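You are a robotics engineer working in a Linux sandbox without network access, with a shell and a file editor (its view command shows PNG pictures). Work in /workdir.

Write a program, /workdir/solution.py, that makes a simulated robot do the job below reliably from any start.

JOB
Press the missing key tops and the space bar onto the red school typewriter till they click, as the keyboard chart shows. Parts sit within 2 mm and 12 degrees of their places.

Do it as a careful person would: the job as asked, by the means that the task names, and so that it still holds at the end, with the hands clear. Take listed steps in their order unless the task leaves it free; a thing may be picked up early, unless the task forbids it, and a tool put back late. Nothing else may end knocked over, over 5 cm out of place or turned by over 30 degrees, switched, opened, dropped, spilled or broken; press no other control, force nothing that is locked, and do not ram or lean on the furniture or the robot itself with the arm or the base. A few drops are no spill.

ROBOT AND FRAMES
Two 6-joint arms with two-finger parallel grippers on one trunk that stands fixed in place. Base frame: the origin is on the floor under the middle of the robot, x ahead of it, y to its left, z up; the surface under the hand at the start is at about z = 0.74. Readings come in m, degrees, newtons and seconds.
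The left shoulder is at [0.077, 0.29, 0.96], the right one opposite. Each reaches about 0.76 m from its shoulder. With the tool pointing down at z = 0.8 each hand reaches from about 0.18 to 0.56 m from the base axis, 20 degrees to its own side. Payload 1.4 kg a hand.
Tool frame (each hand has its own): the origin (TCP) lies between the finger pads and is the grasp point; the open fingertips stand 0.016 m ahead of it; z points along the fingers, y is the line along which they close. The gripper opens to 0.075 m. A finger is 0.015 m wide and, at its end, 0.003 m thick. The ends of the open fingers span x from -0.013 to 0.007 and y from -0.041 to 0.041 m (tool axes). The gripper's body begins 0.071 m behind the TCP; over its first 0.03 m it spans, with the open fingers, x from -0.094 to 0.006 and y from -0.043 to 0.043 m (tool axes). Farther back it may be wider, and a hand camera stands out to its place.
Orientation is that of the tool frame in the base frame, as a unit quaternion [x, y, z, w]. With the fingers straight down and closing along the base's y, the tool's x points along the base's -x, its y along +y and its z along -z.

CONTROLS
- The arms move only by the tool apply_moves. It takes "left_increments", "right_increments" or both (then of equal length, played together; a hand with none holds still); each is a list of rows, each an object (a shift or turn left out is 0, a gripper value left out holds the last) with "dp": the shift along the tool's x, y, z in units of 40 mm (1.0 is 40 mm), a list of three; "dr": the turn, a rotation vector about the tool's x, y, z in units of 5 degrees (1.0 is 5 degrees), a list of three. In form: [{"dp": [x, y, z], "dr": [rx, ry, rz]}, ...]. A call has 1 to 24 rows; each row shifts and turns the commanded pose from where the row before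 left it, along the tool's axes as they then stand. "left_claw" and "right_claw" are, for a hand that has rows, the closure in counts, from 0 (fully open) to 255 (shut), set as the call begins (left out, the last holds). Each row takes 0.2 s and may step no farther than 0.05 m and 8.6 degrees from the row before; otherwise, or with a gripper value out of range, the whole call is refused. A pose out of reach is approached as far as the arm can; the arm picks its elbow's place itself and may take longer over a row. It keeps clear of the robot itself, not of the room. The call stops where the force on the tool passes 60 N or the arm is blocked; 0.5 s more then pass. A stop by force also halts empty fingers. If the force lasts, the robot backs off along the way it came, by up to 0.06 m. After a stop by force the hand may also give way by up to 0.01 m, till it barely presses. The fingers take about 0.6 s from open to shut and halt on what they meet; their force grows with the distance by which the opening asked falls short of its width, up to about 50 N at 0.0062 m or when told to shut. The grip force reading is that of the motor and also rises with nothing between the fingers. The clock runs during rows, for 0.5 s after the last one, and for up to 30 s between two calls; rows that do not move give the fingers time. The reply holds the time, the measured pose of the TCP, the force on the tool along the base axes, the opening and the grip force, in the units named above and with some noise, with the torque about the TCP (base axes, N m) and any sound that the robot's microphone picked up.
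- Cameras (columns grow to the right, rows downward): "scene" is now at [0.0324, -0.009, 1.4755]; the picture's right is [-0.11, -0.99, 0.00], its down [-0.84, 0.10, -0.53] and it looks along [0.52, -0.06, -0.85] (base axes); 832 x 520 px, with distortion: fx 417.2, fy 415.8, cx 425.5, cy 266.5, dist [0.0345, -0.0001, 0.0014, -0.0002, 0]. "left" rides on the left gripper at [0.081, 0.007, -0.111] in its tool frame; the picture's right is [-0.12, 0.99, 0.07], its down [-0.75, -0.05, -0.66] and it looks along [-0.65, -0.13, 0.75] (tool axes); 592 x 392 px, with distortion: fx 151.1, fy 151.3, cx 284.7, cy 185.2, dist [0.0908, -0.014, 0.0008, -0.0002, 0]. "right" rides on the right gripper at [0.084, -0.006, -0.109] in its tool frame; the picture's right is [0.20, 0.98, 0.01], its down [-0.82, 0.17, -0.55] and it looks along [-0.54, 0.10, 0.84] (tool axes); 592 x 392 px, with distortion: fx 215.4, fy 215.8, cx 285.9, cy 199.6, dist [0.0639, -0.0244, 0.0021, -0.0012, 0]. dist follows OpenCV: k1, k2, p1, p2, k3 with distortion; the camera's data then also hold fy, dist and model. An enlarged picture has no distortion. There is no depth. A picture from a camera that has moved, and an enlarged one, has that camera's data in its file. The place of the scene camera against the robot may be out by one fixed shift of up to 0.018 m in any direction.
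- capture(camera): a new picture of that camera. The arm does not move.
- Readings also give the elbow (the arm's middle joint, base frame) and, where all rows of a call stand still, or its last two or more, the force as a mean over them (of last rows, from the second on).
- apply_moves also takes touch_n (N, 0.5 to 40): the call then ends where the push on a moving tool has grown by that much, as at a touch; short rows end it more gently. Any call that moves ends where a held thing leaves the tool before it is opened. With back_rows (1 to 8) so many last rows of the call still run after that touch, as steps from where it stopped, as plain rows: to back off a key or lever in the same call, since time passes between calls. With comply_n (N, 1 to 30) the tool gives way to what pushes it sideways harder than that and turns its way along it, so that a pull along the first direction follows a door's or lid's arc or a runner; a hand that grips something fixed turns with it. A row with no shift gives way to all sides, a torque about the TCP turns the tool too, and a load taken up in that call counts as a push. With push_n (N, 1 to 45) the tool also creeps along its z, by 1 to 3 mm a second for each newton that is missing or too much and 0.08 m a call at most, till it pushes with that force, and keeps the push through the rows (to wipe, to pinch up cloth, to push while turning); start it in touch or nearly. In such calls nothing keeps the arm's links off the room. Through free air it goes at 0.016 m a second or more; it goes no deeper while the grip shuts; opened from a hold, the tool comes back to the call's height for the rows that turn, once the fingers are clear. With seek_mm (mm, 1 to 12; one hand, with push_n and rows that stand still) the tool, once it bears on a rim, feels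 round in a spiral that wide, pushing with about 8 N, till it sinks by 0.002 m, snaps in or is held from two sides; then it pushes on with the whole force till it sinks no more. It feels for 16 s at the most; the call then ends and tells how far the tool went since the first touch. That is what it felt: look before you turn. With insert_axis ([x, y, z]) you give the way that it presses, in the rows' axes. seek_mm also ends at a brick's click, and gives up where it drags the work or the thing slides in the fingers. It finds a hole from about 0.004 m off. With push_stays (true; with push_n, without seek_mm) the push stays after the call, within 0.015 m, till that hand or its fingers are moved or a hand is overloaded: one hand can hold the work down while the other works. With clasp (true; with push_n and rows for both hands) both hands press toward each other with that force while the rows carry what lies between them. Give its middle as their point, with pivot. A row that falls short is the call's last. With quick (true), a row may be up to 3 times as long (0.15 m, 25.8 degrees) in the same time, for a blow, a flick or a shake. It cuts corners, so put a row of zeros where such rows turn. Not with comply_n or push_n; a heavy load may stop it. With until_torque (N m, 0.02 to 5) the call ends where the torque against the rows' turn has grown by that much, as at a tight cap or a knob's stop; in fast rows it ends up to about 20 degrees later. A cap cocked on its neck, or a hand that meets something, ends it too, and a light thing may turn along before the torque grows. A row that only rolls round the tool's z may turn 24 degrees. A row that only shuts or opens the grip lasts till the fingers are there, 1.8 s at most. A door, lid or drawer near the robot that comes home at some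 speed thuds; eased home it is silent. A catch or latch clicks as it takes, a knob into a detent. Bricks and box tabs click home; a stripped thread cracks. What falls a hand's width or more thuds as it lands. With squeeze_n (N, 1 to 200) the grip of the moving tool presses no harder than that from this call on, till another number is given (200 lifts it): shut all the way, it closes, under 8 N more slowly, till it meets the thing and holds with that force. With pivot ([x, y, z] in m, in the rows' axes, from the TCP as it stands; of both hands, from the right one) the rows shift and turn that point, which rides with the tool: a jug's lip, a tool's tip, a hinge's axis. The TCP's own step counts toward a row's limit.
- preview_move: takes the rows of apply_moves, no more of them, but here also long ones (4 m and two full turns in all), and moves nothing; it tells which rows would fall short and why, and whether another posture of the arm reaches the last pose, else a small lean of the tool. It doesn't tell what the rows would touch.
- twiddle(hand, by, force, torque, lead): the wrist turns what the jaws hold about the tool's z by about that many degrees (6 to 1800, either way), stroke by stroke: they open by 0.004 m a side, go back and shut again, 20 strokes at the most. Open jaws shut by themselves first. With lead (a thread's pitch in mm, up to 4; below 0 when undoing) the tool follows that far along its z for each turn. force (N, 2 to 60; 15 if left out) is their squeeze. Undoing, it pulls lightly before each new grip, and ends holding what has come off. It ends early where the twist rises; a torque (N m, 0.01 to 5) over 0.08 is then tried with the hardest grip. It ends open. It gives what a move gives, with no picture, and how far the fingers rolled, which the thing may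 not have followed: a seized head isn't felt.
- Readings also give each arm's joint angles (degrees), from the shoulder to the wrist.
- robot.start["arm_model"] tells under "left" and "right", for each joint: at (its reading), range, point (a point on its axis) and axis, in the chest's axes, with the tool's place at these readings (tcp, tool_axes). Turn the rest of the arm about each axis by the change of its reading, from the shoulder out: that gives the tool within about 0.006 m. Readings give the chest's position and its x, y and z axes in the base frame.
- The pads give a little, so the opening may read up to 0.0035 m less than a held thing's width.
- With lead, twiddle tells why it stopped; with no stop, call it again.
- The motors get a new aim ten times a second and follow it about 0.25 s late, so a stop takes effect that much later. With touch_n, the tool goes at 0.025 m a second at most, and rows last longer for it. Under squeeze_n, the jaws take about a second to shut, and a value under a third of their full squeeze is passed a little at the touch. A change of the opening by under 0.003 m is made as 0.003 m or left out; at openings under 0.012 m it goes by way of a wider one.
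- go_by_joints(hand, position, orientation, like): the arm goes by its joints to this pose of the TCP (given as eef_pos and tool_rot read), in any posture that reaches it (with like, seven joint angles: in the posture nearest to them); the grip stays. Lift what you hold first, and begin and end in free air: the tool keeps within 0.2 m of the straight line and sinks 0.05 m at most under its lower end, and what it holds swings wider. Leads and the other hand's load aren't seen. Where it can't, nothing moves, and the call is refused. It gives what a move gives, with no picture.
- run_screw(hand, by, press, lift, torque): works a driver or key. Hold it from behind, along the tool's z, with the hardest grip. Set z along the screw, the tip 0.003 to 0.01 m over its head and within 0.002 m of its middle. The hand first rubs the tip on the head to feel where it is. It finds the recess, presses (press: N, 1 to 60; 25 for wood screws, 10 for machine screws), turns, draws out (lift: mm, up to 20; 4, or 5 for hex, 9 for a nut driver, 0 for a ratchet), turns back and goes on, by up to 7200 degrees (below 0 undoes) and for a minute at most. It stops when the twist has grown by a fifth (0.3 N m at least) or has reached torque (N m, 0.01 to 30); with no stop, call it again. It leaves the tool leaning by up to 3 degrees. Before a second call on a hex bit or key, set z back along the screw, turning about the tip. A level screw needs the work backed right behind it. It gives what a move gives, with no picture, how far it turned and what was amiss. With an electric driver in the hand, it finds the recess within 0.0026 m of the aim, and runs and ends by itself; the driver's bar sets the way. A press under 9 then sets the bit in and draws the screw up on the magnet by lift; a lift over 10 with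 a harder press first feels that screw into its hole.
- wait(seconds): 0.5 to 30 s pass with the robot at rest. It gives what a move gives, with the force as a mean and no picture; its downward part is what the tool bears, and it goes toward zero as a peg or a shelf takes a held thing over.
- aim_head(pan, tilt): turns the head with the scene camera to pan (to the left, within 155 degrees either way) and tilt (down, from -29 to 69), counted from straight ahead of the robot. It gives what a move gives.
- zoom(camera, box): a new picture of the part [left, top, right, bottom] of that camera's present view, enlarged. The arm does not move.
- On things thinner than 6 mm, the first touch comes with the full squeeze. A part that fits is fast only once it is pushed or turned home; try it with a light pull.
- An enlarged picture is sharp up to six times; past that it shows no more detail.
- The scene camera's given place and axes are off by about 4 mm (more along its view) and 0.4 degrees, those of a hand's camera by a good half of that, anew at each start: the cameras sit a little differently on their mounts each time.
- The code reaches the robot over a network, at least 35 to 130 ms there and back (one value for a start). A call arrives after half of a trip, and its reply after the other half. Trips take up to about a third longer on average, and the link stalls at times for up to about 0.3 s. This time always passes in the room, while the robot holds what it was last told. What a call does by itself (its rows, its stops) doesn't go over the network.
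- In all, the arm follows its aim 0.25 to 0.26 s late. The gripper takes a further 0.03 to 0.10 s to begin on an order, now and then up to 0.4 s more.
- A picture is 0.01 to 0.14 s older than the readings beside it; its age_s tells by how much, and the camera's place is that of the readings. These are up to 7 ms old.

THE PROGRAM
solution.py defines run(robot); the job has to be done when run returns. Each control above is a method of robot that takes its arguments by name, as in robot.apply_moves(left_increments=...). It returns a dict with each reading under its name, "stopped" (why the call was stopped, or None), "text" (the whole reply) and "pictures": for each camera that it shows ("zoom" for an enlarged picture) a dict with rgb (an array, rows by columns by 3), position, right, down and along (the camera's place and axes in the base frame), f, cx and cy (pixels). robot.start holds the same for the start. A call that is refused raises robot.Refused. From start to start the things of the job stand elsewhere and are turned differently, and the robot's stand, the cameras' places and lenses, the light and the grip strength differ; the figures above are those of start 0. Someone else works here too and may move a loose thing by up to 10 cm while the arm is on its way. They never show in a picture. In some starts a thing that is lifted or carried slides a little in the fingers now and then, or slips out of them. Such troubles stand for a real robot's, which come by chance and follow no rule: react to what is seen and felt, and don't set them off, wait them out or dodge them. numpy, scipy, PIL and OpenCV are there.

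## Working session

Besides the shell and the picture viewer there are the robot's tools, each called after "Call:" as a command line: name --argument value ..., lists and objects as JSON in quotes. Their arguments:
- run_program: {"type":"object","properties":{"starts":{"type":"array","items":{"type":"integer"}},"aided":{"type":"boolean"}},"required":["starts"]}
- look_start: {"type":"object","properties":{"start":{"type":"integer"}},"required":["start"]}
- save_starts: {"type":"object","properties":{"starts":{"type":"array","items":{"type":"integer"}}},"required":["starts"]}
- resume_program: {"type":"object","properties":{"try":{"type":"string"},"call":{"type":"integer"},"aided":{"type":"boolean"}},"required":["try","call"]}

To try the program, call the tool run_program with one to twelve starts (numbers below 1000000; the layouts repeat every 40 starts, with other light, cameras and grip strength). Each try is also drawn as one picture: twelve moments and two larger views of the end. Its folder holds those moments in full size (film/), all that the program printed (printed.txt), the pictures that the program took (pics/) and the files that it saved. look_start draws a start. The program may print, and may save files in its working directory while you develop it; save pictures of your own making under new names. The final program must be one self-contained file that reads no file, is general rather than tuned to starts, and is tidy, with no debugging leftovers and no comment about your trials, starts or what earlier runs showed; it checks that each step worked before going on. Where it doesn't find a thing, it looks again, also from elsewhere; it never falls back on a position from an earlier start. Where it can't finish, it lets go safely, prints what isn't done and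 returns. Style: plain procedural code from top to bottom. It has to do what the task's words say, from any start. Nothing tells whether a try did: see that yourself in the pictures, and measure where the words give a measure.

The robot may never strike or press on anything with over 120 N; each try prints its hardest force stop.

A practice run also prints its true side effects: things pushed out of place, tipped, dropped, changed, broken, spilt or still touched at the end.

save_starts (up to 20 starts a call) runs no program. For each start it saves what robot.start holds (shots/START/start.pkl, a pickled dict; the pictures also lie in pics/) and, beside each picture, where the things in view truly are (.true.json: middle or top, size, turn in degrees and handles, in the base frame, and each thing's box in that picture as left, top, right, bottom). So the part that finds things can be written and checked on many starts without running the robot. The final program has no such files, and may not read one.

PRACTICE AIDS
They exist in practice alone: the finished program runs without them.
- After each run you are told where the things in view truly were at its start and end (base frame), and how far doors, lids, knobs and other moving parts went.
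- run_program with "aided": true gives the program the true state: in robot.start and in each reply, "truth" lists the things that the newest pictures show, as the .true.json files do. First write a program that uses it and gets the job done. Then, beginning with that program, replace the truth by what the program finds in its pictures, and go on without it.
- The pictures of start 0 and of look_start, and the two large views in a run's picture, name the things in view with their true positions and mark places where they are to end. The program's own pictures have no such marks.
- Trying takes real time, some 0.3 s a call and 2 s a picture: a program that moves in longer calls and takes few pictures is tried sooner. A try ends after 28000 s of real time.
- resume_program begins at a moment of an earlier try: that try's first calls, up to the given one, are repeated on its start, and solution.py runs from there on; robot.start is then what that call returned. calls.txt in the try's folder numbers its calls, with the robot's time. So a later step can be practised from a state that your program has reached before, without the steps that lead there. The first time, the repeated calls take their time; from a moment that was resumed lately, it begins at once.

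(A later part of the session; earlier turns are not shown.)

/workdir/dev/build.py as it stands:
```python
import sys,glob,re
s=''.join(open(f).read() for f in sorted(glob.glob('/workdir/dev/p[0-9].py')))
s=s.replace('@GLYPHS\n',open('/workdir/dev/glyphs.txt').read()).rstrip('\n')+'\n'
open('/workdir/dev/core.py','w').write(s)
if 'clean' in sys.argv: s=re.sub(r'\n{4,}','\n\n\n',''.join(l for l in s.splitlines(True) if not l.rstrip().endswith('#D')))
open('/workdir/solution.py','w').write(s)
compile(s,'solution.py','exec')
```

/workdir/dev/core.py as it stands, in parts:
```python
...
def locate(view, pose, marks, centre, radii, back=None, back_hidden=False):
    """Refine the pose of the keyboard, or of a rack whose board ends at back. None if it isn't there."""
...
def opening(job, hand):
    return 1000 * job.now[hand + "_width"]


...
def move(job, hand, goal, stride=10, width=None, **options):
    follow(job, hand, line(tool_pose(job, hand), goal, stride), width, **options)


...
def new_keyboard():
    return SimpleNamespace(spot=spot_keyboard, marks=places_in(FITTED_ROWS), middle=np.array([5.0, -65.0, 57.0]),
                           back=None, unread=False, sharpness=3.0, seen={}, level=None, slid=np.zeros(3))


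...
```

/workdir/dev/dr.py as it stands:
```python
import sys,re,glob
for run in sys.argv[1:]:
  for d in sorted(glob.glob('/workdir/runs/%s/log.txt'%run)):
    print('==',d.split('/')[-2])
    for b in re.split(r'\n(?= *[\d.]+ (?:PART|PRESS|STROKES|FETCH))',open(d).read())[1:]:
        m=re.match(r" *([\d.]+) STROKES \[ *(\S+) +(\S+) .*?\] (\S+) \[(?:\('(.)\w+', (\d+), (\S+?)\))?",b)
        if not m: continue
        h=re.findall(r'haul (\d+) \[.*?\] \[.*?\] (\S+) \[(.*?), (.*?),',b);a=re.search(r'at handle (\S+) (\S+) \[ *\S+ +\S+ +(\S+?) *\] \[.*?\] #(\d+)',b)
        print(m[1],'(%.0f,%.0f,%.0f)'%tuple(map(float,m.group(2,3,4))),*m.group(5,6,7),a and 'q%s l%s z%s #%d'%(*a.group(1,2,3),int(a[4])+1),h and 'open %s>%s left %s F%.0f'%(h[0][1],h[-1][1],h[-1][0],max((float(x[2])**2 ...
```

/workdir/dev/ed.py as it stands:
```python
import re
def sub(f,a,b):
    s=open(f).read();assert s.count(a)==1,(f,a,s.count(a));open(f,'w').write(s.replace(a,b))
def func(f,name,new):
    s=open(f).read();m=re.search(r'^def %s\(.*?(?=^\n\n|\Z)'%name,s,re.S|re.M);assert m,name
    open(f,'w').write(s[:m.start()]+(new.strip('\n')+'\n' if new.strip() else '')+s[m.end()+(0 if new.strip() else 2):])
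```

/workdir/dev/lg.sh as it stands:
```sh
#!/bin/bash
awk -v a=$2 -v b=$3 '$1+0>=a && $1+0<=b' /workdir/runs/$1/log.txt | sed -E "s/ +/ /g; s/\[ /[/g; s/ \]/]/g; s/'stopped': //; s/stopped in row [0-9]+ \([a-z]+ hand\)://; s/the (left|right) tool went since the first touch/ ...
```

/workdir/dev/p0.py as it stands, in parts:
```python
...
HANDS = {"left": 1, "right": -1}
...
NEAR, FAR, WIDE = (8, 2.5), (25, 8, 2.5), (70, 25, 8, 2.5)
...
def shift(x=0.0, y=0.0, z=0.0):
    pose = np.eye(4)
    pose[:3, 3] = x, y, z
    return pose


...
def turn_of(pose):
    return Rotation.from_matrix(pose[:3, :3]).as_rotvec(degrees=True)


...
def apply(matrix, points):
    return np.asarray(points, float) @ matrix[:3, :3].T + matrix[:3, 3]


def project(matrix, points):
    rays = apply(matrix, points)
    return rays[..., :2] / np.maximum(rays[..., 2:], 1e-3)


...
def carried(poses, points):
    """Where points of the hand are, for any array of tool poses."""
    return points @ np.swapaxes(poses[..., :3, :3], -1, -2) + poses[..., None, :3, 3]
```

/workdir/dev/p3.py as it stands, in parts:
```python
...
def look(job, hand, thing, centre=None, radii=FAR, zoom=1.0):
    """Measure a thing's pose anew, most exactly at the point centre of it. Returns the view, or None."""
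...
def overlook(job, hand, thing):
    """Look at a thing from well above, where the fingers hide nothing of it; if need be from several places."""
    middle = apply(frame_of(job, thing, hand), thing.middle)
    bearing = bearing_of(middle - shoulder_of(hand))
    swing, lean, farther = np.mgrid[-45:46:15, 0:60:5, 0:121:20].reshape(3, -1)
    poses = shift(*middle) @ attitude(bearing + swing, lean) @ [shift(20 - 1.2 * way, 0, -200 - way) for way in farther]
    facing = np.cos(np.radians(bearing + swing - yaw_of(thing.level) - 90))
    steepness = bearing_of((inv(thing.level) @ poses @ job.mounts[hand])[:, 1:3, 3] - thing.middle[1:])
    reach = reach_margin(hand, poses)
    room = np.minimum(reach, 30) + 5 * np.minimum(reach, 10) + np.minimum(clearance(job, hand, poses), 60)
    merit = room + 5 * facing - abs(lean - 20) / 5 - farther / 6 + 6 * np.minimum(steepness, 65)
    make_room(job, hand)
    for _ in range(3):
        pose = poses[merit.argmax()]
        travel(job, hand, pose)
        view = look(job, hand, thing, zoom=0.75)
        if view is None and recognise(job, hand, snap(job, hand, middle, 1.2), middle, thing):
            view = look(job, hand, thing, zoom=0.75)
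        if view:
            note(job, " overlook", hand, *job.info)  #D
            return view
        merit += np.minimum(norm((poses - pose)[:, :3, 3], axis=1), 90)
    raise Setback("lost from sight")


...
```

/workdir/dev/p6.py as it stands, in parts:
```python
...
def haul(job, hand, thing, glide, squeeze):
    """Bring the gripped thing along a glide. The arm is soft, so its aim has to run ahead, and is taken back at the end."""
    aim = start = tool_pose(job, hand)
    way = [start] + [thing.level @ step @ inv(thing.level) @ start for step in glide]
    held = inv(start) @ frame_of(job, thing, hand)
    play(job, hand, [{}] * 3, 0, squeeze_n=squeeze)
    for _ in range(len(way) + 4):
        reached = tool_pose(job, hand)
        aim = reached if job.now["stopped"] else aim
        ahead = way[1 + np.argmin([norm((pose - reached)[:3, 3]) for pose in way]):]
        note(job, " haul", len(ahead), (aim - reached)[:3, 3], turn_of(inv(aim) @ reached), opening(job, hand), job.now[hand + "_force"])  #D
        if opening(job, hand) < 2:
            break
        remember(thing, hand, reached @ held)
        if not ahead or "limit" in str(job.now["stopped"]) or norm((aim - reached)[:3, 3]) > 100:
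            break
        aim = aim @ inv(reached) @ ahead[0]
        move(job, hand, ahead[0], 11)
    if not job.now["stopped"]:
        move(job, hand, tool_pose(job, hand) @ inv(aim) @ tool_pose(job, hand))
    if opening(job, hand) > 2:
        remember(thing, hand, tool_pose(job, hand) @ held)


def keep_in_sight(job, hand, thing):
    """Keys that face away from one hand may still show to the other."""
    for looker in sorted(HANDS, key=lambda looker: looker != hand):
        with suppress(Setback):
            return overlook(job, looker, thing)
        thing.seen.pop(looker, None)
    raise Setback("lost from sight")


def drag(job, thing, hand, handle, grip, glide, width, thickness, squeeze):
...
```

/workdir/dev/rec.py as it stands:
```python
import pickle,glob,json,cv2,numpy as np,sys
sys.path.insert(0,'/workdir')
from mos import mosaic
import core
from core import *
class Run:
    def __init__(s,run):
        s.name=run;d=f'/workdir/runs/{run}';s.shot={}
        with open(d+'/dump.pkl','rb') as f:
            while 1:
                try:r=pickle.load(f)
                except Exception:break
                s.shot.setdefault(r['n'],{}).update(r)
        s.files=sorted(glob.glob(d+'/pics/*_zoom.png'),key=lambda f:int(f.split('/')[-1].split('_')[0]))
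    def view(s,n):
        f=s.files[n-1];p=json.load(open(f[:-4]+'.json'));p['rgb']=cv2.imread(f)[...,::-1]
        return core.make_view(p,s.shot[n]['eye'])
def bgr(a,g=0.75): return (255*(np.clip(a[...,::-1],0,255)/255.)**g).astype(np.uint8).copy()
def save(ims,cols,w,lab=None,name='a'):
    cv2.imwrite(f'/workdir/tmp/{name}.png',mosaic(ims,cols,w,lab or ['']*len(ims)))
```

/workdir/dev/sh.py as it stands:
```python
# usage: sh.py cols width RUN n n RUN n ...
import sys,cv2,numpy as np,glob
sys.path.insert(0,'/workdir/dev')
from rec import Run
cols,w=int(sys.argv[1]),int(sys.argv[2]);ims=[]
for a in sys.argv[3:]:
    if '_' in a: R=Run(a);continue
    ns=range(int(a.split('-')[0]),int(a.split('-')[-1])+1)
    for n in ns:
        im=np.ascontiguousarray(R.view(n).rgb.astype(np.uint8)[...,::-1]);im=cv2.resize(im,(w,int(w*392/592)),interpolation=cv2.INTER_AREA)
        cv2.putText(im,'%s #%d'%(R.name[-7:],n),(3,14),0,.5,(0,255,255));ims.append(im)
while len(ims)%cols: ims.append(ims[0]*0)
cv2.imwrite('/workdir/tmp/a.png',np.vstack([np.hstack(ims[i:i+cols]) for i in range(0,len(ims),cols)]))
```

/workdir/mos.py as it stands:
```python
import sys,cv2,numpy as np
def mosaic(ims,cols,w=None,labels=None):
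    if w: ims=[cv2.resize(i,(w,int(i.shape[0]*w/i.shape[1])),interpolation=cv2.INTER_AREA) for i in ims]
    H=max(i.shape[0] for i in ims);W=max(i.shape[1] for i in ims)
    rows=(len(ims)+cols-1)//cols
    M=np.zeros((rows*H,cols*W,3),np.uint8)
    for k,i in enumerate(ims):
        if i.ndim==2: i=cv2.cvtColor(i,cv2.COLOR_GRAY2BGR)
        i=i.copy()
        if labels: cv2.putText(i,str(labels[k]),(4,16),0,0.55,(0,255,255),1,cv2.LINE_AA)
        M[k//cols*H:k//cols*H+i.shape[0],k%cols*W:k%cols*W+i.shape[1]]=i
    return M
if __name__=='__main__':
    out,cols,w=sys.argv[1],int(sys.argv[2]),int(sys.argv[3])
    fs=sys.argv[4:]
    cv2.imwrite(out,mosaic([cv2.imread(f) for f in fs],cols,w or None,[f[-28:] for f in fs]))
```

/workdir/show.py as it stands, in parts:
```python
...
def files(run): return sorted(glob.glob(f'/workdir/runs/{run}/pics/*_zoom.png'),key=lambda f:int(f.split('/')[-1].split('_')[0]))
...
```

```bash
cd /workdir && dev/lg.sh 034_start59 155 180 130 | grep "LOST" | head -6; python3 dev/sh.py 3 520 034_start59 93 96 99
```

```text
 160.6 LOST #93 (6, 9, 0, 0, 0.98) None
 163.4 LOST #96 (4, 4, 0, 0, 1.24) None
 165.9 LOST #99 (0, 0, 0, 0, inf) None
 174.4 LOST #102 (0, 0, 0, 0, inf) None
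 176.6 LOST #105 (1, 1, 0, 0, 21.98) None
 179.2 LOST #108 (1, 1, 0, 0, 22.94) None
```

View /workdir/tmp/a.png

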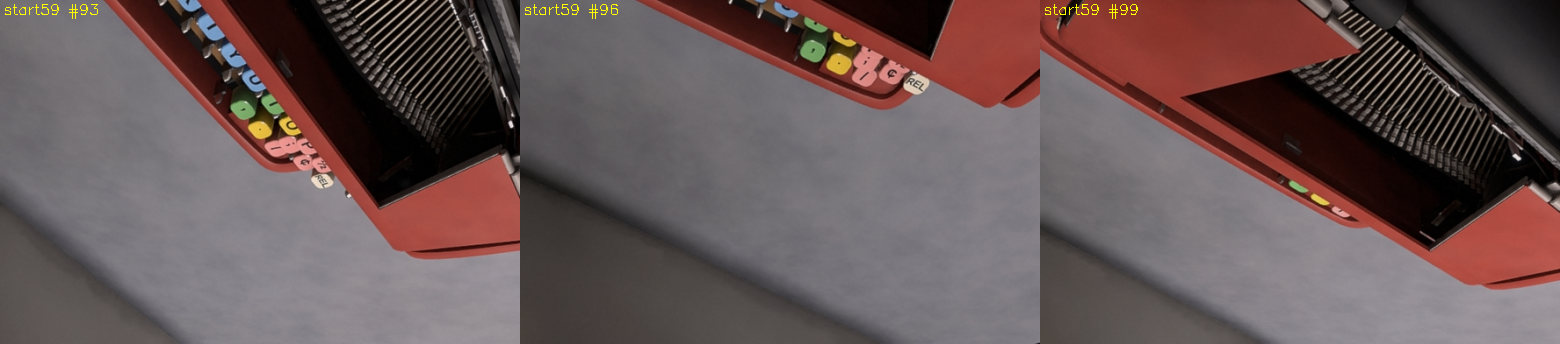

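```bash
cd /workdir/dev && cat > e31.py <<'E'
from ed import *
sub('p6.py','''        aim = aim @ inv(reached) @ ahead[0]
        move(job, hand, ahead[0], 11)
''','''        level = np.clip(reached[2, 3] + 0.4 * (job.now[hand + "_force"][2] + 3), start[2, 3] - 4, start[2, 3] + 16)
        goal = shift(z=level - ahead[0][2, 3]) @ ahead[0]
        aim = aim @ inv(reached) @ goal
        move(job, hand, goal, 11)
''')
sub('p6.py','''    """Bring the gripped thing along a glide. The arm is soft, so its aim has to run ahead, and is taken back at the end."""''','''    """Bring the gripped thing along a glide, without bearing down on it.

    The arm is soft, so its aim has to run ahead, and is taken back at the end.
    """''')
sub('p6.py','turn_of(inv(aim) @ reached), opening(job, hand), job.now[hand + "_force"])','turn_of(inv(aim) @ reached), opening(job, hand), job.now[hand + "_force"], reached[2, 3] - start[2, 3])')
func('p6.py','keep_in_sight','''
def keep_in_sight(job, hand, thing):
    """Keys that face away from one hand may show to the other. If not, the hand's own way tells where they went."""
    for looker in sorted(HANDS, key=lambda looker: looker != hand):
        with suppress(Setback):
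            overlook(job, looker, thing)
            return
        thing.seen.pop(looker, None)
''')
sub('p3.py','''    merit = room + 5 * facing - abs(lean - 20) / 5 - farther / 6 + 6 * np.minimum(steepness, 65)
''','''    _, down, depth = carried(inv(poses @ job.mounts[hand]), middle[None])[:, 0].T
    lens = job.robot.start["pictures"][hand]
    in_picture = np.minimum(lens["cy"] + lens["f"] * down / depth, 40)
    merit = room + 5 * facing - abs(lean - 20) / 5 - farther / 6 + 6 * np.minimum(steepness, 65) + 2 * in_picture
''')
sub('p3.py','''        view = look(job, hand, thing, zoom=0.75)
        if view is None and recognise''','''        views = (look(job, hand, thing, thing.middle + (aside, 0, 0), zoom=0.75) for aside in (0, 70, -70))
        view = next(filter(None, views), None)
        if view is None and recognise''')
E
python3 e31.py && python3 build.py
```

```text
(no output)
```

Call:
run_program --starts '[59,99,33,73,107]' --aided true

```text
start 59: the program ran to its end; ended at 1249 s after 1057 calls; force stops 0; side effects: none; picture: runs/035_start59/film.png
truly, at the start (base frame, m): red school typewriter middle [0.685, -0.008, 0.818], turned 69.0 degrees; space bar middle [0.421, -0.38, 0.765], turned 89.0 degrees; letter a key top middle [0.298, -0.378, 0.764], turned -91.0 degrees; letter s key top middle [0.483, 0.231, 0.764], turned -102.0 degrees; letter d key top middle [0.393, 0.202, 0.764], turned -102.0 degrees; letter f key top middle [0.338, -0.425, 0.764], turned -91.0 degrees; letter g key top middle [0.423, 0.148, 0.764], turned -102.0 degrees; letter h key top middle [0.297, -0.424, 0.764], turned -91.0 degrees; letter j key top middle [0.339, -0.378, 0.764], turned -91.0 degrees; letter k key top middle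 [0.463, 0.139, 0.764], turned -102.0 degrees; letter l key top middle [0.443, 0.239, 0.764], turned -102.0 degrees; letter z key top middle [0.383, 0.156, 0.764], turned -102.0 degrees; letter x key top middle [0.38, -0.379, 0.764], turned -91.0 degrees; letter c key top middle [0.34, -0.332, 0.764], turned -91.0 degrees; letter v key top middle [0.403, 0.248, 0.764], turned -102.0 degrees; letter b key top middle [0.381, -0.332, 0.764], turned -91.0 degrees
truly, at the end (base frame, m): red school typewriter middle [0.607, -0.029, 0.818], turned 139.0 degrees; space bar middle [0.421, -0.38, 0.765], turned 89.0 degrees; letter a key top middle [0.298, -0.378, 0.764], turned -91.0 degrees; letter s key top middle [0.483, 0.231, 0.764], turned -102.0 degrees; letter d key top middle [0.393, 0.202, 0.764], turned -102.0 degrees; letter f key top middle [0.338, -0.425, 0.764], turned -91.0 degrees; letter g key top middle [0.423, 0.148, 0.764], turned -102.0 degrees; letter h key top middle [0.297, -0.424, 0.764], turned -91.0 degrees; letter j key top middle [0.339, -0.378, 0.764], turned -91.0 degrees; letter k key top middle [0.463, 0.139, 0.764], turned -102.0 degrees; letter l key top middle [0.443, 0.239, 0.764], turned -102.0 degrees; letter z key top middle [0.383, 0.156, 0.764], turned -102.0 degrees; letter x key top middle [0.38, -0.379, 0.764], turned -91.0 degrees; letter c key top middle [0.34, -0.332, 0.764], turned -91.0 degrees; letter v key top middle [0.403, 0.248, 0.764], turned -102.0 degrees; letter b key top middle [0.381, -0.332, 0.764], turned -91.0 degrees
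None

start 99: the program ran to its end; ended at 1669 s after 1588 calls; force stops 0; side effects: none; picture: runs/035_start99/film.png
truly, at the start (base frame, m): red school typewriter middle [0.685, -0.008, 0.818], turned 69.0 degrees; space bar middle [0.421, -0.38, 0.765], turned 89.0 degrees; letter a key top middle [0.298, -0.378, 0.764], turned -91.0 degrees; letter s key top middle [0.483, 0.231, 0.764], turned -102.0 degrees; letter d key top middle [0.393, 0.202, 0.764], turned -102.0 degrees; letter f key top middle [0.338, -0.425, 0.764], turned -91.0 degrees; letter g key top middle [0.423, 0.148, 0.764], turned -102.0 degrees; letter h key top middle [0.297, -0.424, 0.764], turned -91.0 degrees; letter j key top middle [0.339, -0.378, 0.764], turned -91.0 degrees; letter k key top middle [0.463, 0.139, 0.764], turned -102.0 degrees; letter l key top middle [0.443, 0.239, 0.764], turned -102.0 degrees; letter z key top middle [0.383, 0.156, 0.764], turned -102.0 degrees; letter x key top middle [0.38, -0.379, 0.764], turned -91.0 degrees; letter c key top middle [0.34, -0.332, 0.764], turned -91.0 degrees; letter v key top middle [0.403, 0.248, 0.764], turned -102.0 degrees; letter b key top middle [0.381, -0.332, 0.764], turned -91.0 degrees
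truly, at the end (base frame, m): red school typewriter middle [0.692, -0.031, 0.818], turned 80.0 degrees; space bar middle [0.421, -0.38, 0.765], turned 89.0 degrees; letter a key top middle [0.298, -0.378, 0.764], turned -91.0 degrees; letter s key top middle [0.483, 0.231, 0.764], turned -102.0 degrees; letter d key top middle [0.393, 0.202, 0.764], turned -102.0 degrees; letter f key top middle [0.338, -0.425, 0.764], turned -91.0 degrees; letter g key top middle [0.423, 0.148, 0.764], turned -102.0 degrees; letter h key top middle [0.297, -0.424, 0.764], turned -91.0 degrees; letter j key top middle [0.339, -0.378, 0.764], turned -91.0 degrees; letter k key top middle [0.463, 0.139, 0.764], turned -102.0 degrees; letter l key top middle [0.443, 0.239, 0.764], turned -102.0 degrees; letter z key top middle [0.383, 0.156, 0.764], turned -102.0 degrees; letter x key top middle [0.38, -0.379, 0.764], turned -91.0 degrees; letter c key top middle [0.34, -0.332, 0.764], turned -91.0 degrees; letter v key top middle [0.403, 0.248, 0.764], turned -102.0 degrees; letter b key top middle [0.381, -0.332, 0.764], turned -91.0 degrees
None

start 33: the program ran to its end; ended at 636 s after 524 calls; force stops 0; side effects: none; picture: runs/035_start33/film.png
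truly, at the start (base frame, m): red school typewriter middle [0.608, 0.033, 0.809], turned 103.0 degrees; space bar middle [0.428, -0.315, 0.756], turned -89.0 degrees; letter a key top middle [0.305, -0.318, 0.755], turned -89.0 degrees; letter s key top middle [0.37, 0.325, 0.755], turned -89.0 degrees; letter d key top middle [0.289, 0.276, 0.755], turned -89.0 degrees; letter f key top middle [0.347, -0.364, 0.755], turned -89.0 degrees; letter g key top middle [0.331, 0.23, 0.755], turned -89.0 degrees; letter h key top middle [0.306, -0.365, 0.755], turned -89.0 degrees; letter j key top middle [0.346, -0.317, 0.755], turned -89.0 degrees; letter k key top middle [0.372, 0.231, 0.755], turned -89.0 degrees; letter l key top middle [0.329, 0.324, 0.755], turned -89.0 degrees; letter z key top middle [0.29, 0.229, 0.755], turned -89.0 degrees; letter x key top middle [0.387, -0.316, 0.755], turned -89.0 degrees; letter c key top middle [0.345, -0.27, 0.755], turned -89.0 degrees; letter v key top middle [0.288, 0.323, 0.755], turned -89.0 degrees; letter b key top middle [0.386, -0.269, 0.755], turned -89.0 degrees
truly, at the end (base frame, m): red school typewriter middle [0.446, -0.003, 0.809], turned -168.0 degrees; space bar middle [0.428, -0.315, 0.756], turned -89.0 degrees; letter a key top middle [0.305, -0.318, 0.755], turned -89.0 degrees; letter s key top middle [0.37, 0.325, 0.755], turned -89.0 degrees; letter d key top middle [0.289, 0.276, 0.755], turned -89.0 degrees; letter f key top middle [0.347, -0.364, 0.755], turned -89.0 degrees; letter g key top middle [0.331, 0.23, 0.755], turned -89.0 degrees; letter h key top middle [0.306, -0.365, 0.755], turned -89.0 degrees; letter j key top middle [0.346, -0.317, 0.755], turned -89.0 degrees;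 letter k key top middle [0.372, 0.231, 0.755], turned -89.0 degrees; letter l key top middle [0.329, 0.324, 0.755], turned -89.0 degrees; letter z key top middle [0.29, 0.229, 0.755], turned -89.0 degrees; letter x key top middle [0.387, -0.316, 0.755], turned -89.0 degrees; letter c key top middle [0.345, -0.27, 0.755], turned -89.0 degrees; letter v key top middle [0.288, 0.323, 0.755], turned -89.0 degrees; letter b key top middle [0.386, -0.269, 0.755], turned -89.0 degrees
None

start 73: the program ran to its end; ended at 767 s after 607 calls; force stops 0; side effects: none; picture: runs/035_start73/film.png
truly, at the start (base frame, m): red school typewriter middle [0.608, 0.033, 0.809], turned 103.0 degrees; space bar middle [0.428, -0.315, 0.756], turned -89.0 degrees; letter a key top middle [0.305, -0.318, 0.755], turned -89.0 degrees; letter s key top middle [0.37, 0.325, 0.755], turned -89.0 degrees; letter d key top middle [0.289, 0.276, 0.755], turned -89.0 degrees; letter f key top middle [0.347, -0.364, 0.755], turned -89.0 degrees; letter g key top middle [0.331, 0.23, 0.755], turned -89.0 degrees; letter h key top middle [0.306, -0.365, 0.755], turned -89.0 degrees; letter j key top middle [0.346, -0.317, 0.755], turned -89.0 degrees; letter k key top middle [0.372, 0.231, 0.755], turned -89.0 degrees; letter l key top middle [0.329, 0.324, 0.755], turned -89.0 degrees; letter z key top middle [0.29, 0.229, 0.755], turned -89.0 degrees; letter x key top middle [0.387, -0.316, 0.755], turned -89.0 degrees; letter c key top middle [0.345, -0.27, 0.755], turned -89.0 degrees; letter v key top middle [0.288, 0.323, 0.755], turned -89.0 degrees; letter b key top middle [0.386, -0.269, 0.755], turned -89.0 degrees
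truly, at the end (base frame, m): red school typewriter middle [0.524, 0.08, 0.809], turned 139.0 degrees; space bar middle [0.428, -0.315, 0.756], turned -89.0 degrees; letter a key top middle [0.305, -0.318, 0.755], turned -89.0 degrees; letter s key top middle [0.37, 0.325, 0.755], turned -89.0 degrees; letter d key top middle [0.289, 0.276, 0.755], turned -89.0 degrees; letter f key top middle [0.347, -0.364, 0.755], turned -89.0 degrees; letter g key top middle [0.331, 0.23, 0.755], turned -89.0 degrees; letter h key top middle [0.306, -0.365, 0.755], turned -89.0 degrees; letter j key top middle [0.346, -0.317, 0.755], turned -89.0 degrees; letter k key top middle [0.372, 0.231, 0.755], turned -89.0 degrees; letter l key top middle [0.329, 0.324, 0.755], turned -89.0 degrees; letter z key top middle [0.29, 0.229, 0.755], turned -89.0 degrees; letter x key top middle [0.387, -0.316, 0.755], turned -89.0 degrees; letter c key top middle [0.345, -0.27, 0.755], turned -89.0 degrees; letter v key top middle [0.288, 0.323, 0.755], turned -89.0 degrees; letter b key top middle [0.386, -0.269, 0.755], turned -89.0 degrees
None

start 107: the program ran to its end; ended at 711 s after 520 calls; force stops 0; side effects: none; picture: runs/035_start107/film.png
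truly, at the start (base frame, m): red school typewriter middle [0.668, 0.001, 0.809], turned -179.0 degrees; space bar middle [0.574, -0.316, 0.756], turned 87.0 degrees; letter a key top middle [0.452, -0.31, 0.755], turned -93.0 degrees; letter s key top middle [0.536, 0.303, 0.755], turned -100.0 degrees; letter d key top middle [0.448, 0.271, 0.755], turned -100.0 degrees; letter f key top middle [0.49, -0.358, 0.755], turned -93.0 degrees; letter g key top middle [0.48, 0.218, 0.755], turned -100.0 degrees; letter h key top middle [0.449, -0.356, 0.755], turned -93.0 degrees; letter j key top middle [0.493, -0.312, 0.755], turned -93.0 degrees; letter k key top middle [0.52, 0.211, 0.755], turned -100.0 degrees; letter l key top middle [0.496, 0.31, 0.755], turned -100.0 degrees; letter z key top middle [0.44, 0.225, 0.755], turned -100.0 degrees; letter x key top middle [0.533, -0.314, 0.755], turned -93.0 degrees; letter c key top middle [0.495, -0.265, 0.755], turned -93.0 degrees; letter v key top middle [0.456, 0.317, 0.755], turned -100.0 degrees; letter b key top middle [0.536, -0.268, 0.755], turned -93.0 degrees
truly, at the end (base frame, m): red school typewriter middle [0.586, -0.048, 0.809], turned -114.0 degrees; space bar middle [0.574, -0.316, 0.756], turned 87.0 degrees; letter a key top middle [0.452, -0.31, 0.755], turned -93.0 degrees; letter d key top middle [0.448, 0.271, 0.755], turned -100.0 degrees; letter f key top middle [0.49, -0.358, 0.755], turned -93.0 degrees; letter g key top middle [0.48, 0.218, 0.755], turned -100.0 degrees; letter h key top middle [0.449, -0.356, 0.755], turned -93.0 degrees; letter j key top middle [0.493, -0.312, 0.755], turned -93.0 degrees; letter z key top middle [0.44, 0.225, 0.755], turned -100.0 degrees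; letter x key top middle [0.533, -0.314, 0.755], turned -93.0 degrees; letter c key top middle [0.495, -0.265, 0.755], turned -93.0 degrees; letter b key top middle [0.536, -0.268, 0.755], turned -93.0 degrees; letter m key top middle [0.454, -0.263, 0.755], turned -93.0 degrees; shift key top middle [0.531, -0.361, 0.755], turned -93.0 degrees; key top rack middle [0.504, -0.313, 0.744], turned -93.0 degrees; key top rack middle [0.485, 0.264, 0.744], turned -100.0 degrees
None
```

```bash
cd /workdir && python3 dev/dr.py '035_*' | cut -c1-120
```

```text
== 035_start107
67.7 (649,-4,-179) l 6 26 q90.0 l30.0 z2.39 #75 open 9.6>9.8 left 0 F15 
109.6 (598,-12,-155) r 5 21 q90.0 l50.0 z-0.46 #85 open 25.5>22.0 left 3 F32 
185.3 (605,-28,-156) r 5 17 q90.0 l50.0 z0.86 #95 open 30.5>22.9 left 0 F35 
249.6 (615,-19,-151) r 3 13 q90.0 l50.0 z-0.62 #105 open 24.8>23.0 left 2 F29 
313.1 (621,-21,-148) r 2 8 q90.0 l50.0 z-0.16 #115 open 30.9>22.9 left 0 F26 
378.4 (620,-23,-147) r 2 8 q90.0 l50.0 z1.95 #125 open 30.5>21.7 left 0 F28 
437.7 (619,-26,-145) r 3 13 q90.0 l50.0 z1.67 #135 open 24.1>22.6 left 2 F32 
499.1 (623,-27,-142) r 2 8 q90.0 l50.0 z2.96 #145 open 21.5>21.2 left 2 F25 
553.6 (623,-25,-142) r 2 8 q90.0 l50.0 z3.01 #155 open 30.4>21.8 left 0 F30 
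613.7 (624,-29,-140) r 2 8 q90.0 l50.0 z3.43 #165 open 30.2>22.0 left 0 F33 
670.0 (622,-32,-139) r 6 26 q90.0 l30.0 z-0.51 #175 open 9.6>10.0 left 0 F14 
704.4 (580,-70,-116) None None None None [] 
== 035_start33
71.2 (609,35,105) l 8 20 q90.0 l20.0 z0.09 #83 open 30.2>12.6 left 7 F19 
128.3 (605,42,105) l 7 18 q90.0 l20.0 z-0.5 #98 open 31.2>14.2 left 5 F18 
180.9 (600,41,107) l 9 23 q90.0 l20.0 z-0.43 #113 open 30.5>7.1 left 6 F19 
235.1 (579,47,116) l 9 30 q90.0 l20.0 z-0.18 #128 open 27.0>5.9 left 5 F19 
288.3 (548,47,129) l 6 20 q90.0 l20.0 z-0.58 #138 open 27.1>5.6 left 1 F18 
337.6 (493,37,150) l 3 0 q90.0 l20.0 z-0.66 #148 open 9.8>9.8 left 0 F19 
374.5 (462,-8,151) l 6 26 q90.0 l20.0 z-0.81 #158 open 9.8>10.1 left 0 F10 
410.8 (409,14,174) r 9 35 q90.0 l20.0 z24.88 #165 open 26.2>0.0 left 3 F16 
450.1 (411,56,175) r 8 34 q90.0 l20.0 z34.04 #171 open 31.1>0.0 left 0 F17 
490.9 (421,48,-176) r 10 42 q90.0 l20.0 z34.82 #177 [] the fingers found no hold to slide it by
512.5 (418,46,-176) r 10 42 q90.0 l20.0 z34.45 #183 open 22.8>0.0 left 4 F14 
543.0 (419,46,-176) r 10 42 q90.0 l20.0 z33.97 #189 open 24.1>0.0 left 4 F13 
574.2 (423,44,-175) r 10 42 q90.0 l20.0 z36.76 #195 [] the fingers found no hold to slide it by
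595.5 (421,44,-175) r 10 42 q90.0 l20.0 z34.64 #201 open 30.6>0.0 left 3 F13 
== 035_start59
90.7 (679,-6,68) r 8 32 q-90.0 l30.0 z-0.89 #92 open 29.1>4.8 left 2 F24 
161.3 (668,-37,85) l 6 25 q90.0 l30.0 z0.93 #119 open 30.7>0.0 left 1 F13 
258.8 (666,-37,93) r 4 -2 q-90.0 l20.0 z-1.47 #158 open 30.7>13.8 left 3 F19 
346.1 (649,-42,90) l 3 12 q90.0 l30.0 z-2.68 #226 [] the fingers found no hold to slide it by
468.0 (649,-42,90) l 3 12 q90.0 l30.0 z-0.39 #294 [] the fingers found no hold to slide it by
597.7 (649,-42,90) l 3 12 q90.0 l30.0 z-0.9 #362 [] the fingers found no hold to slide it by
728.7 (649,-42,90) l 3 12 q90.0 l30.0 z0.82 #417 open 29.4>21.0 left 0 F16 
831.4 (651,-47,93) l 10 39 q90.0 l30.0 z0.95 #467 open 30.2>0.0 left 5 F15 
907.8 (664,-42,96) r 4 -6 q-90.0 l20.0 z-0.35 #492 open 30.6>13.9 left 3 F20 
1016.2 (658,-46,94) l 10 39 q90.0 l30.0 z3.87 #516 open 27.4>0.0 left 5 F12 
1055.5 (650,-46,98) l 8 31 q90.0 l30.0 z4.51 #526 open 29.6>0.0 left 3 F15 
1094.0 (640,-45,104) l 7 23 q90.0 l20.0 z6.99 #535 open 27.0>0.0 left 0 F20 
1139.3 (615,-46,111) l 6 20 q90.0 l20.0 z-1.57 #550 open 29.8>6.6 left 2 F18 
1186.1 (579,-41,126) r 3 10 q90.0 l30.0 z0.27 #565 open 28.6>26.6 left 0 F20 
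== 035_start73
77.4 (612,32,105) l 6 9 q90.0 l20.0 z-0.38 #88 open 31.3>13.8 left 5 F22 
135.3 (604,43,105) l 4 13 q90.0 l20.0 z-0.8 #103 open 31.3>12.7 left 2 F24 
192.5 (592,49,111) l 5 13 q90.0 l20.0 z-0.18 #118 open 31.1>12.7 left 2 F25 
249.8 (572,58,120) l 10 33 q90.0 l20.0 z0.16 #133 open 31.3>13.8 left 8 F22 
311.9 (558,62,126) r 4 -13 q90.0 l20.0 z-0.27 #158 open 26.5>1.6 left 2 F19 
384.3 (568,70,115) l 5 19 q90.0 l20.0 z0.04 #168 open 27.3>0.0 left 0 F26 
438.8 (540,42,124) l 5 21 q90.0 l40.0 z-0.5 #178 open 9.7>10.0 left 0 F15 
474.6 (522,86,141) l 10 34 q90.0 l50.0 z2.71 #188 open 27.5>0.0 left 6 F33 
509.3 (522,85,141) r 10 42 q90.0 l20.0 z7.51 #198 [] the fingers found no hold to slide it by
548.3 (525,129,138) l 10 42 q90.0 l50.0 z3.38 #208 open 27.3>21.6 left 9 F27 
596.0 (522,86,141) l 10 34 q90.0 l50.0 z2.96 #218 open 31.3>31.6 left 10 F36 
639.3 (521,87,140) l 10 39 q90.0 l50.0 z2.67 #228 open 30.0>0.0 left 6 F31 
681.5 (521,87,140) l 10 39 q90.0 l50.0 z3. #238 open 30.2>0.0 left 5 F30 
724.9 (521,88,140) r 10 42 q90.0 l20.0 z3.09 #248 [] the fingers found no hold to slide it by
== 035_start99
85.3 (679,-5,68) r 8 32 q-90.0 l30.0 z-0.35 #95 open 27.2>3.5 left 5 F25 
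151.7 (673,-4,71) r 8 32 q-90.0 l20.0 z0.55 #105 open 29.1>12.8 left 6 F29 
236.7 (660,0,85) r 3 12 q-90.0 l50.0 z-1.54 #172 [] the fingers found no hold to slide it by
357.4 (660,0,85) r 3 12 q-90.0 l50.0 z0.3 #240 [] the fingers found no hold to slide it by
475.8 (660,0,85) r 3 12 q-90.0 l50.0 z-0.43 #308 [] the fingers found no hold to slide it by
595.8 (660,0,85) r 3 12 q-90.0 l50.0 z-0.62 #376 [] the fingers found no hold to slide it by
715.3 (660,0,85) r 3 12 q-90.0 l50.0 z-0.9 #444 [] the fingers found no hold to slide it by
834.4 (660,0,85) r 3 12 q-90.0 l50.0 z-0.6 #512 [] the fingers found no hold to slide it by
954.0 (660,0,85) r 3 12 q-90.0 l50.0 z-0.74 #580 [] the fingers found no hold to slide it by
1073.8 (660,0,85) r 3 12 q-90.0 l50.0 z-0.97 #648 [] the fingers found no hold to slide it by
1191.0 (660,0,85) r 3 12 q-90.0 l50.0 z-0.25 #716 [] the fingers found no hold to slide it by
1307.8 (660,0,85) r 3 12 q-90.0 l50.0 z-0.11 #784 [] the fingers found no hold to slide it by
1426.8 (660,0,85) r 3 12 q-90.0 l50.0 z0.3 #852 [] the fingers found no hold to slide it by
1545.3 (660,0,85) r 3 12 q-90.0 l50.0 z-0.94 #920 [] the fingers found no hold to slide it by
```

```bash
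cd /workdir/dev && cat rec.py top.py | head -70
```

```text
import pickle,glob,json,cv2,numpy as np,sys
sys.path.insert(0,'/workdir')
from mos import mosaic
import core
from core import *
class Run:
    def __init__(s,run):
        s.name=run;d=f'/workdir/runs/{run}';s.shot={}
        with open(d+'/dump.pkl','rb') as f:
            while 1:
                try:r=pickle.load(f)
                except Exception:break
                s.shot.setdefault(r['n'],{}).update(r)
        s.files=sorted(glob.glob(d+'/pics/*_zoom.png'),key=lambda f:int(f.split('/')[-1].split('_')[0]))
    def view(s,n):
        f=s.files[n-1];p=json.load(open(f[:-4]+'.json'));p['rgb']=cv2.imread(f)[...,::-1]
        return core.make_view(p,s.shot[n]['eye'])
def bgr(a,g=0.75): return (255*(np.clip(a[...,::-1],0,255)/255.)**g).astype(np.uint8).copy()
def save(ims,cols,w,lab=None,name='a'):
    cv2.imwrite(f'/workdir/tmp/{name}.png',mosaic(ims,cols,w,lab or ['']*len(ims)))
import sys,json,cv2,numpy as np,pickle
ims=[]
for s in sys.argv[1:]:
    st=pickle.load(open(f'/workdir/shots/{s}/start.pkl','rb'));p=st['pictures']['scene']
    x,y=np.meshgrid(np.linspace(1.15,.15,330),np.linspace(.75,-.75,495),indexing='ij')
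    d=np.dstack([x,y,x*0+.742])-p['position'];z=d@p['along'];u=(d@p['right'])/z*p['f']+p['cx'];v=(d@p['down'])/z*p['f']+p['cy']
    im=cv2.remap(np.ascontiguousarray(p['rgb'][...,::-1]),u.astype('f'),v.astype('f'),1);im=(255*(im/255)**.7).astype(np.uint8);cv2.putText(im,s+str(np.round(p['position'],1)),(5,15),0,.5,(0,255,255));ims.append(im)
cv2.imwrite('/workdir/tmp/a.png',np.vstack([np.hstack(ims[i:i+3]) for i in range(0,len(ims),3)]))
```

```bash
cd /workdir/dev && cat > t24.py <<'E'
from rec import *
import os
C=[]
for d in sorted(glob.glob('/workdir/runs/03[345]_*/dump.pkl')):
    r=Run(d.split('/')[-2])
    for n,s in r.shot.items():
        if s.get('pose') is None or s.get('back') or n>len(r.files): continue
        p=json.load(open(r.files[n-1][:-4]+'.json'));M=np.array([[p['f'],0,p['cx']],[0,p['f'],p['cy']],[0,0,1]])@inv(s['eye'])[:3]@s['pose']
        for k,pt in enumerate(((-155,90,100),(165,90,100))):
            u=project(M,pt)
            if 50<u[0]<540 and 50<u[1]<340 and apply(M,pt)[2]>50: C.append((k,r,n,apply(inv(s['pose']),s['eye'][:3,3]),M))
ims=[];lab=[];out=[]
for k in (0,1):
    c=[x for x in C if x[0]==k];print(len(c));sel=c[:1]
    while c and len(sel)<3: sel.append(max(c,key=lambda x:min(norm(x[3]-y[3]) for y in sel)))
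    for _,r,n,e,M in sel: ims.append(bgr(r.view(n).rgb,.55));lab.append('%s %d %s'%(r.name[:3]+r.name[9:],n,e.round()));out.append(M)
pickle.dump(out,open('/workdir/tmp/M.pkl','wb'))
save(ims,3,592,lab)
E
python3 t24.py
```

```text
73
0
```

View /workdir/tmp/a.png

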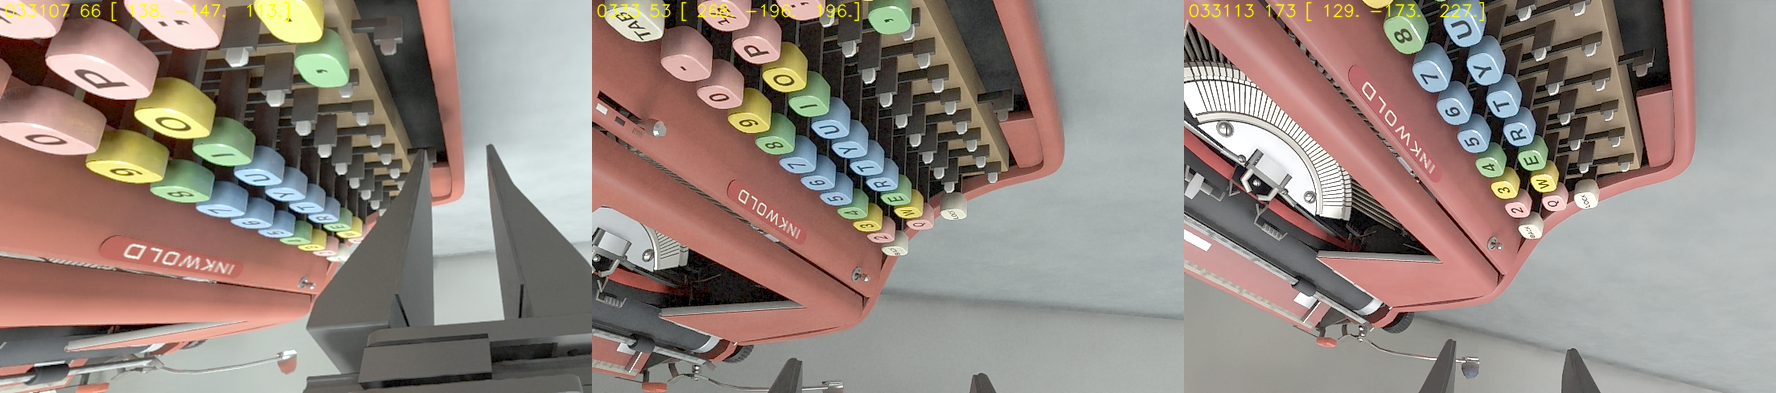

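```bash
cd /workdir/dev && cat > t24.py <<'E'
from rec import *
C=[];kb=new_keyboard()
for d in sorted(glob.glob('/workdir/runs/03[0345]_*/dump.pkl')):
    r=Run(d.split('/')[-2]);good=[n for n,s in r.shot.items() if s.get('pose') is not None and not s.get('back')]
    if not good: continue
    for n,s in r.shot.items():
        if n>min(len(r.files),260): continue
        prior=r.shot[min(good,key=lambda g:abs(g-n))]['pose']
        p=json.load(open(r.files[n-1][:-4]+'.json'));K=np.array([[p['f'],0,p['cx']],[0,p['f'],p['cy']],[0,0,1]])@inv(s['eye'])[:3];M=K@prior
        ok=lambda pt,m:m<project(M,pt)[0]<592-m and m<project(M,pt)[1]<392-m and apply(M,pt)[2]>50
        e=apply(inv(prior),s['eye'][:3,3])
        for k,pt in enumerate(((-155,90,100),(165,90,100))):
            if ok(pt,25) and ok((0,-60,60),20) and e[0]*pt[0]>0 and all(norm(e-x[3])>25 for x in C):
                P=locate(r.view(n),prior,kb.marks,kb.middle,FAR)
                if P is not None and core.locate.info[0]>9: C.append((k,r,n,apply(inv(P),s['eye'][:3,3]),K@P))
ims=[];lab=[];out=[]
for k in (0,1):
    c=[x for x in C if x[0]==k];print(len(c));sel=c[:1]
    while c and len(sel)<3: sel.append(max(c,key=lambda x:min(norm(x[3]-y[3]) for y in sel)))
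    for _,r,n,e,M in sel:
        u=project(M,((-150,90,105),(160,90,105))[k]);z=3.6*apply(M,((-150,90,105),(160,90,105))[k])[2]/r.view(n).focal
        A=np.array([[z,0,250-z*u[0]],[0,z,250-z*u[1]],[0,0,1]])
        ims.append(cv2.warpPerspective(bgr(r.view(n).rgb,.55),A,(500,500),flags=cv2.INTER_CUBIC));lab.append('%s %d %s'%(r.name[:3]+r.name[9:],n,e.round()));out.append(A@M)
pickle.dump(out,open('/workdir/tmp/M.pkl','wb'))
save(ims,3,500,lab)
E
python3 t24.py
```

```text
8
18
```

View /workdir/tmp/a.png

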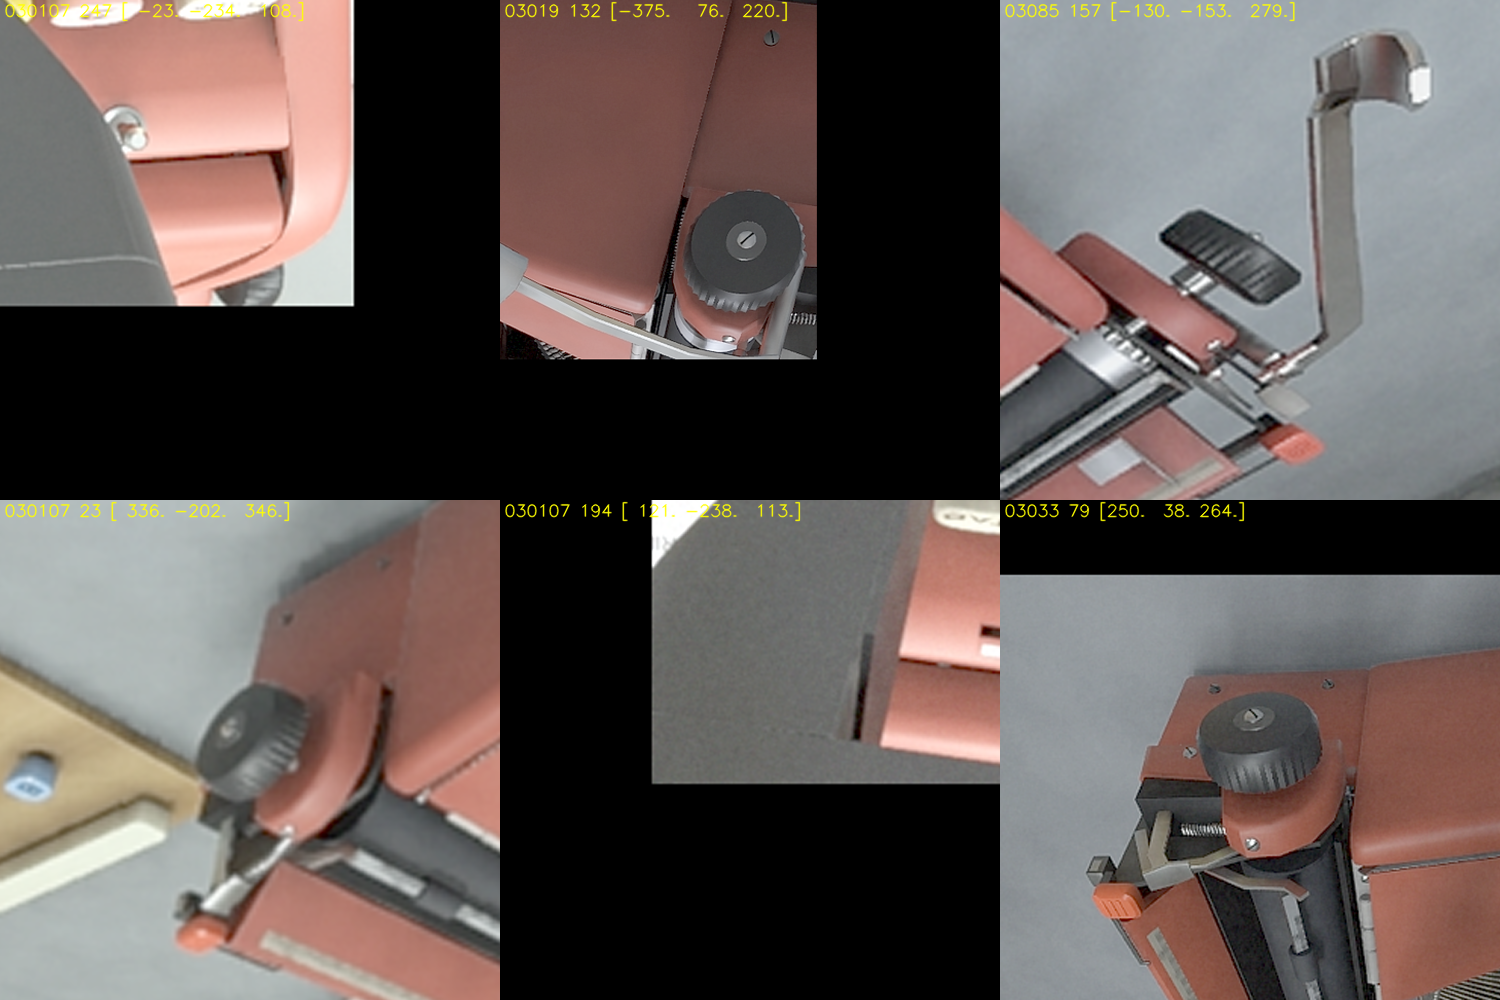

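```bash
cd /workdir/dev && python3 - <<'E'
import pickle,numpy as np
np.set_printoptions(suppress=True,precision=1)
M=pickle.load(open('/workdir/tmp/M.pkl','rb'))
def tri(*o):
    A=np.vstack([[M[i][0]-u*M[i][2],M[i][1]-v*M[i][2]] for i,u,v in o]);X=np.linalg.lstsq(A[:,:3],-A[:,3],rcond=None)[0]
    return X,[((M[i]@[*X,1])[:2]/(M[i]@[*X,1])[2]-(u,v)).round() for i,u,v in o]
def onx(i,u,v,x):
    A=np.array([M[i][0]-u*M[i][2],M[i][1]-v*M[i][2]]);return np.linalg.solve(A[:,1:3],-A[:,3]-A[:,0]*x)
L=tri((1,246,240),(2,259,236));R=tri((3,227,227),(5,252,213));print(L,R)
print('plate screw',tri((1,229,339),(2,214,345)),tri((3,289,334),(5,251,345)))
print('lever',tri((1,140,335),(2,332,340)),tri((1,25,287),(2,330,105)))
print('rim L',[onx(1,*p,L[0][0]+4) for p in ((191,240),(303,240),(250,191))])
print('rim R',[onx(5,*p,R[0][0]-6) for p in ((198,245),(320,225))])
print('margin stop R',tri((3,201,437),(5,117,401)))
E
```

```text
(array([-153.6,   88. ,  104.3]), [array([0., 0.]), array([-0., -0.])]) (array([169.5,  87. , 104.2]), [array([0., 0.]), array([-0., -1.])])
plate screw (array([-127.3,   92.1,  122.5]), [array([-0., -1.]), array([0., 1.])]) (array([142.9,  91.1, 123.7]), [array([-0., -0.]), array([0., 1.])])
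lever (array([-146.8,   69.7,  141.5]), [array([ 8., 26.]), array([-13., -42.])]) (array([-170.4,   30.6,  134.5]), [array([-5., -8.]), array([ 7., 16.])])
rim L [array([ 72.9, 104.9]), array([103.7,  99.3]), array([85.7, 87.7])]
rim R [array([103.1, 107.9]), array([ 70. , 100.3])]
margin stop R (array([138.6, 128.6, 141.2]), [array([-0., -0.]), array([0., 1.])])
```

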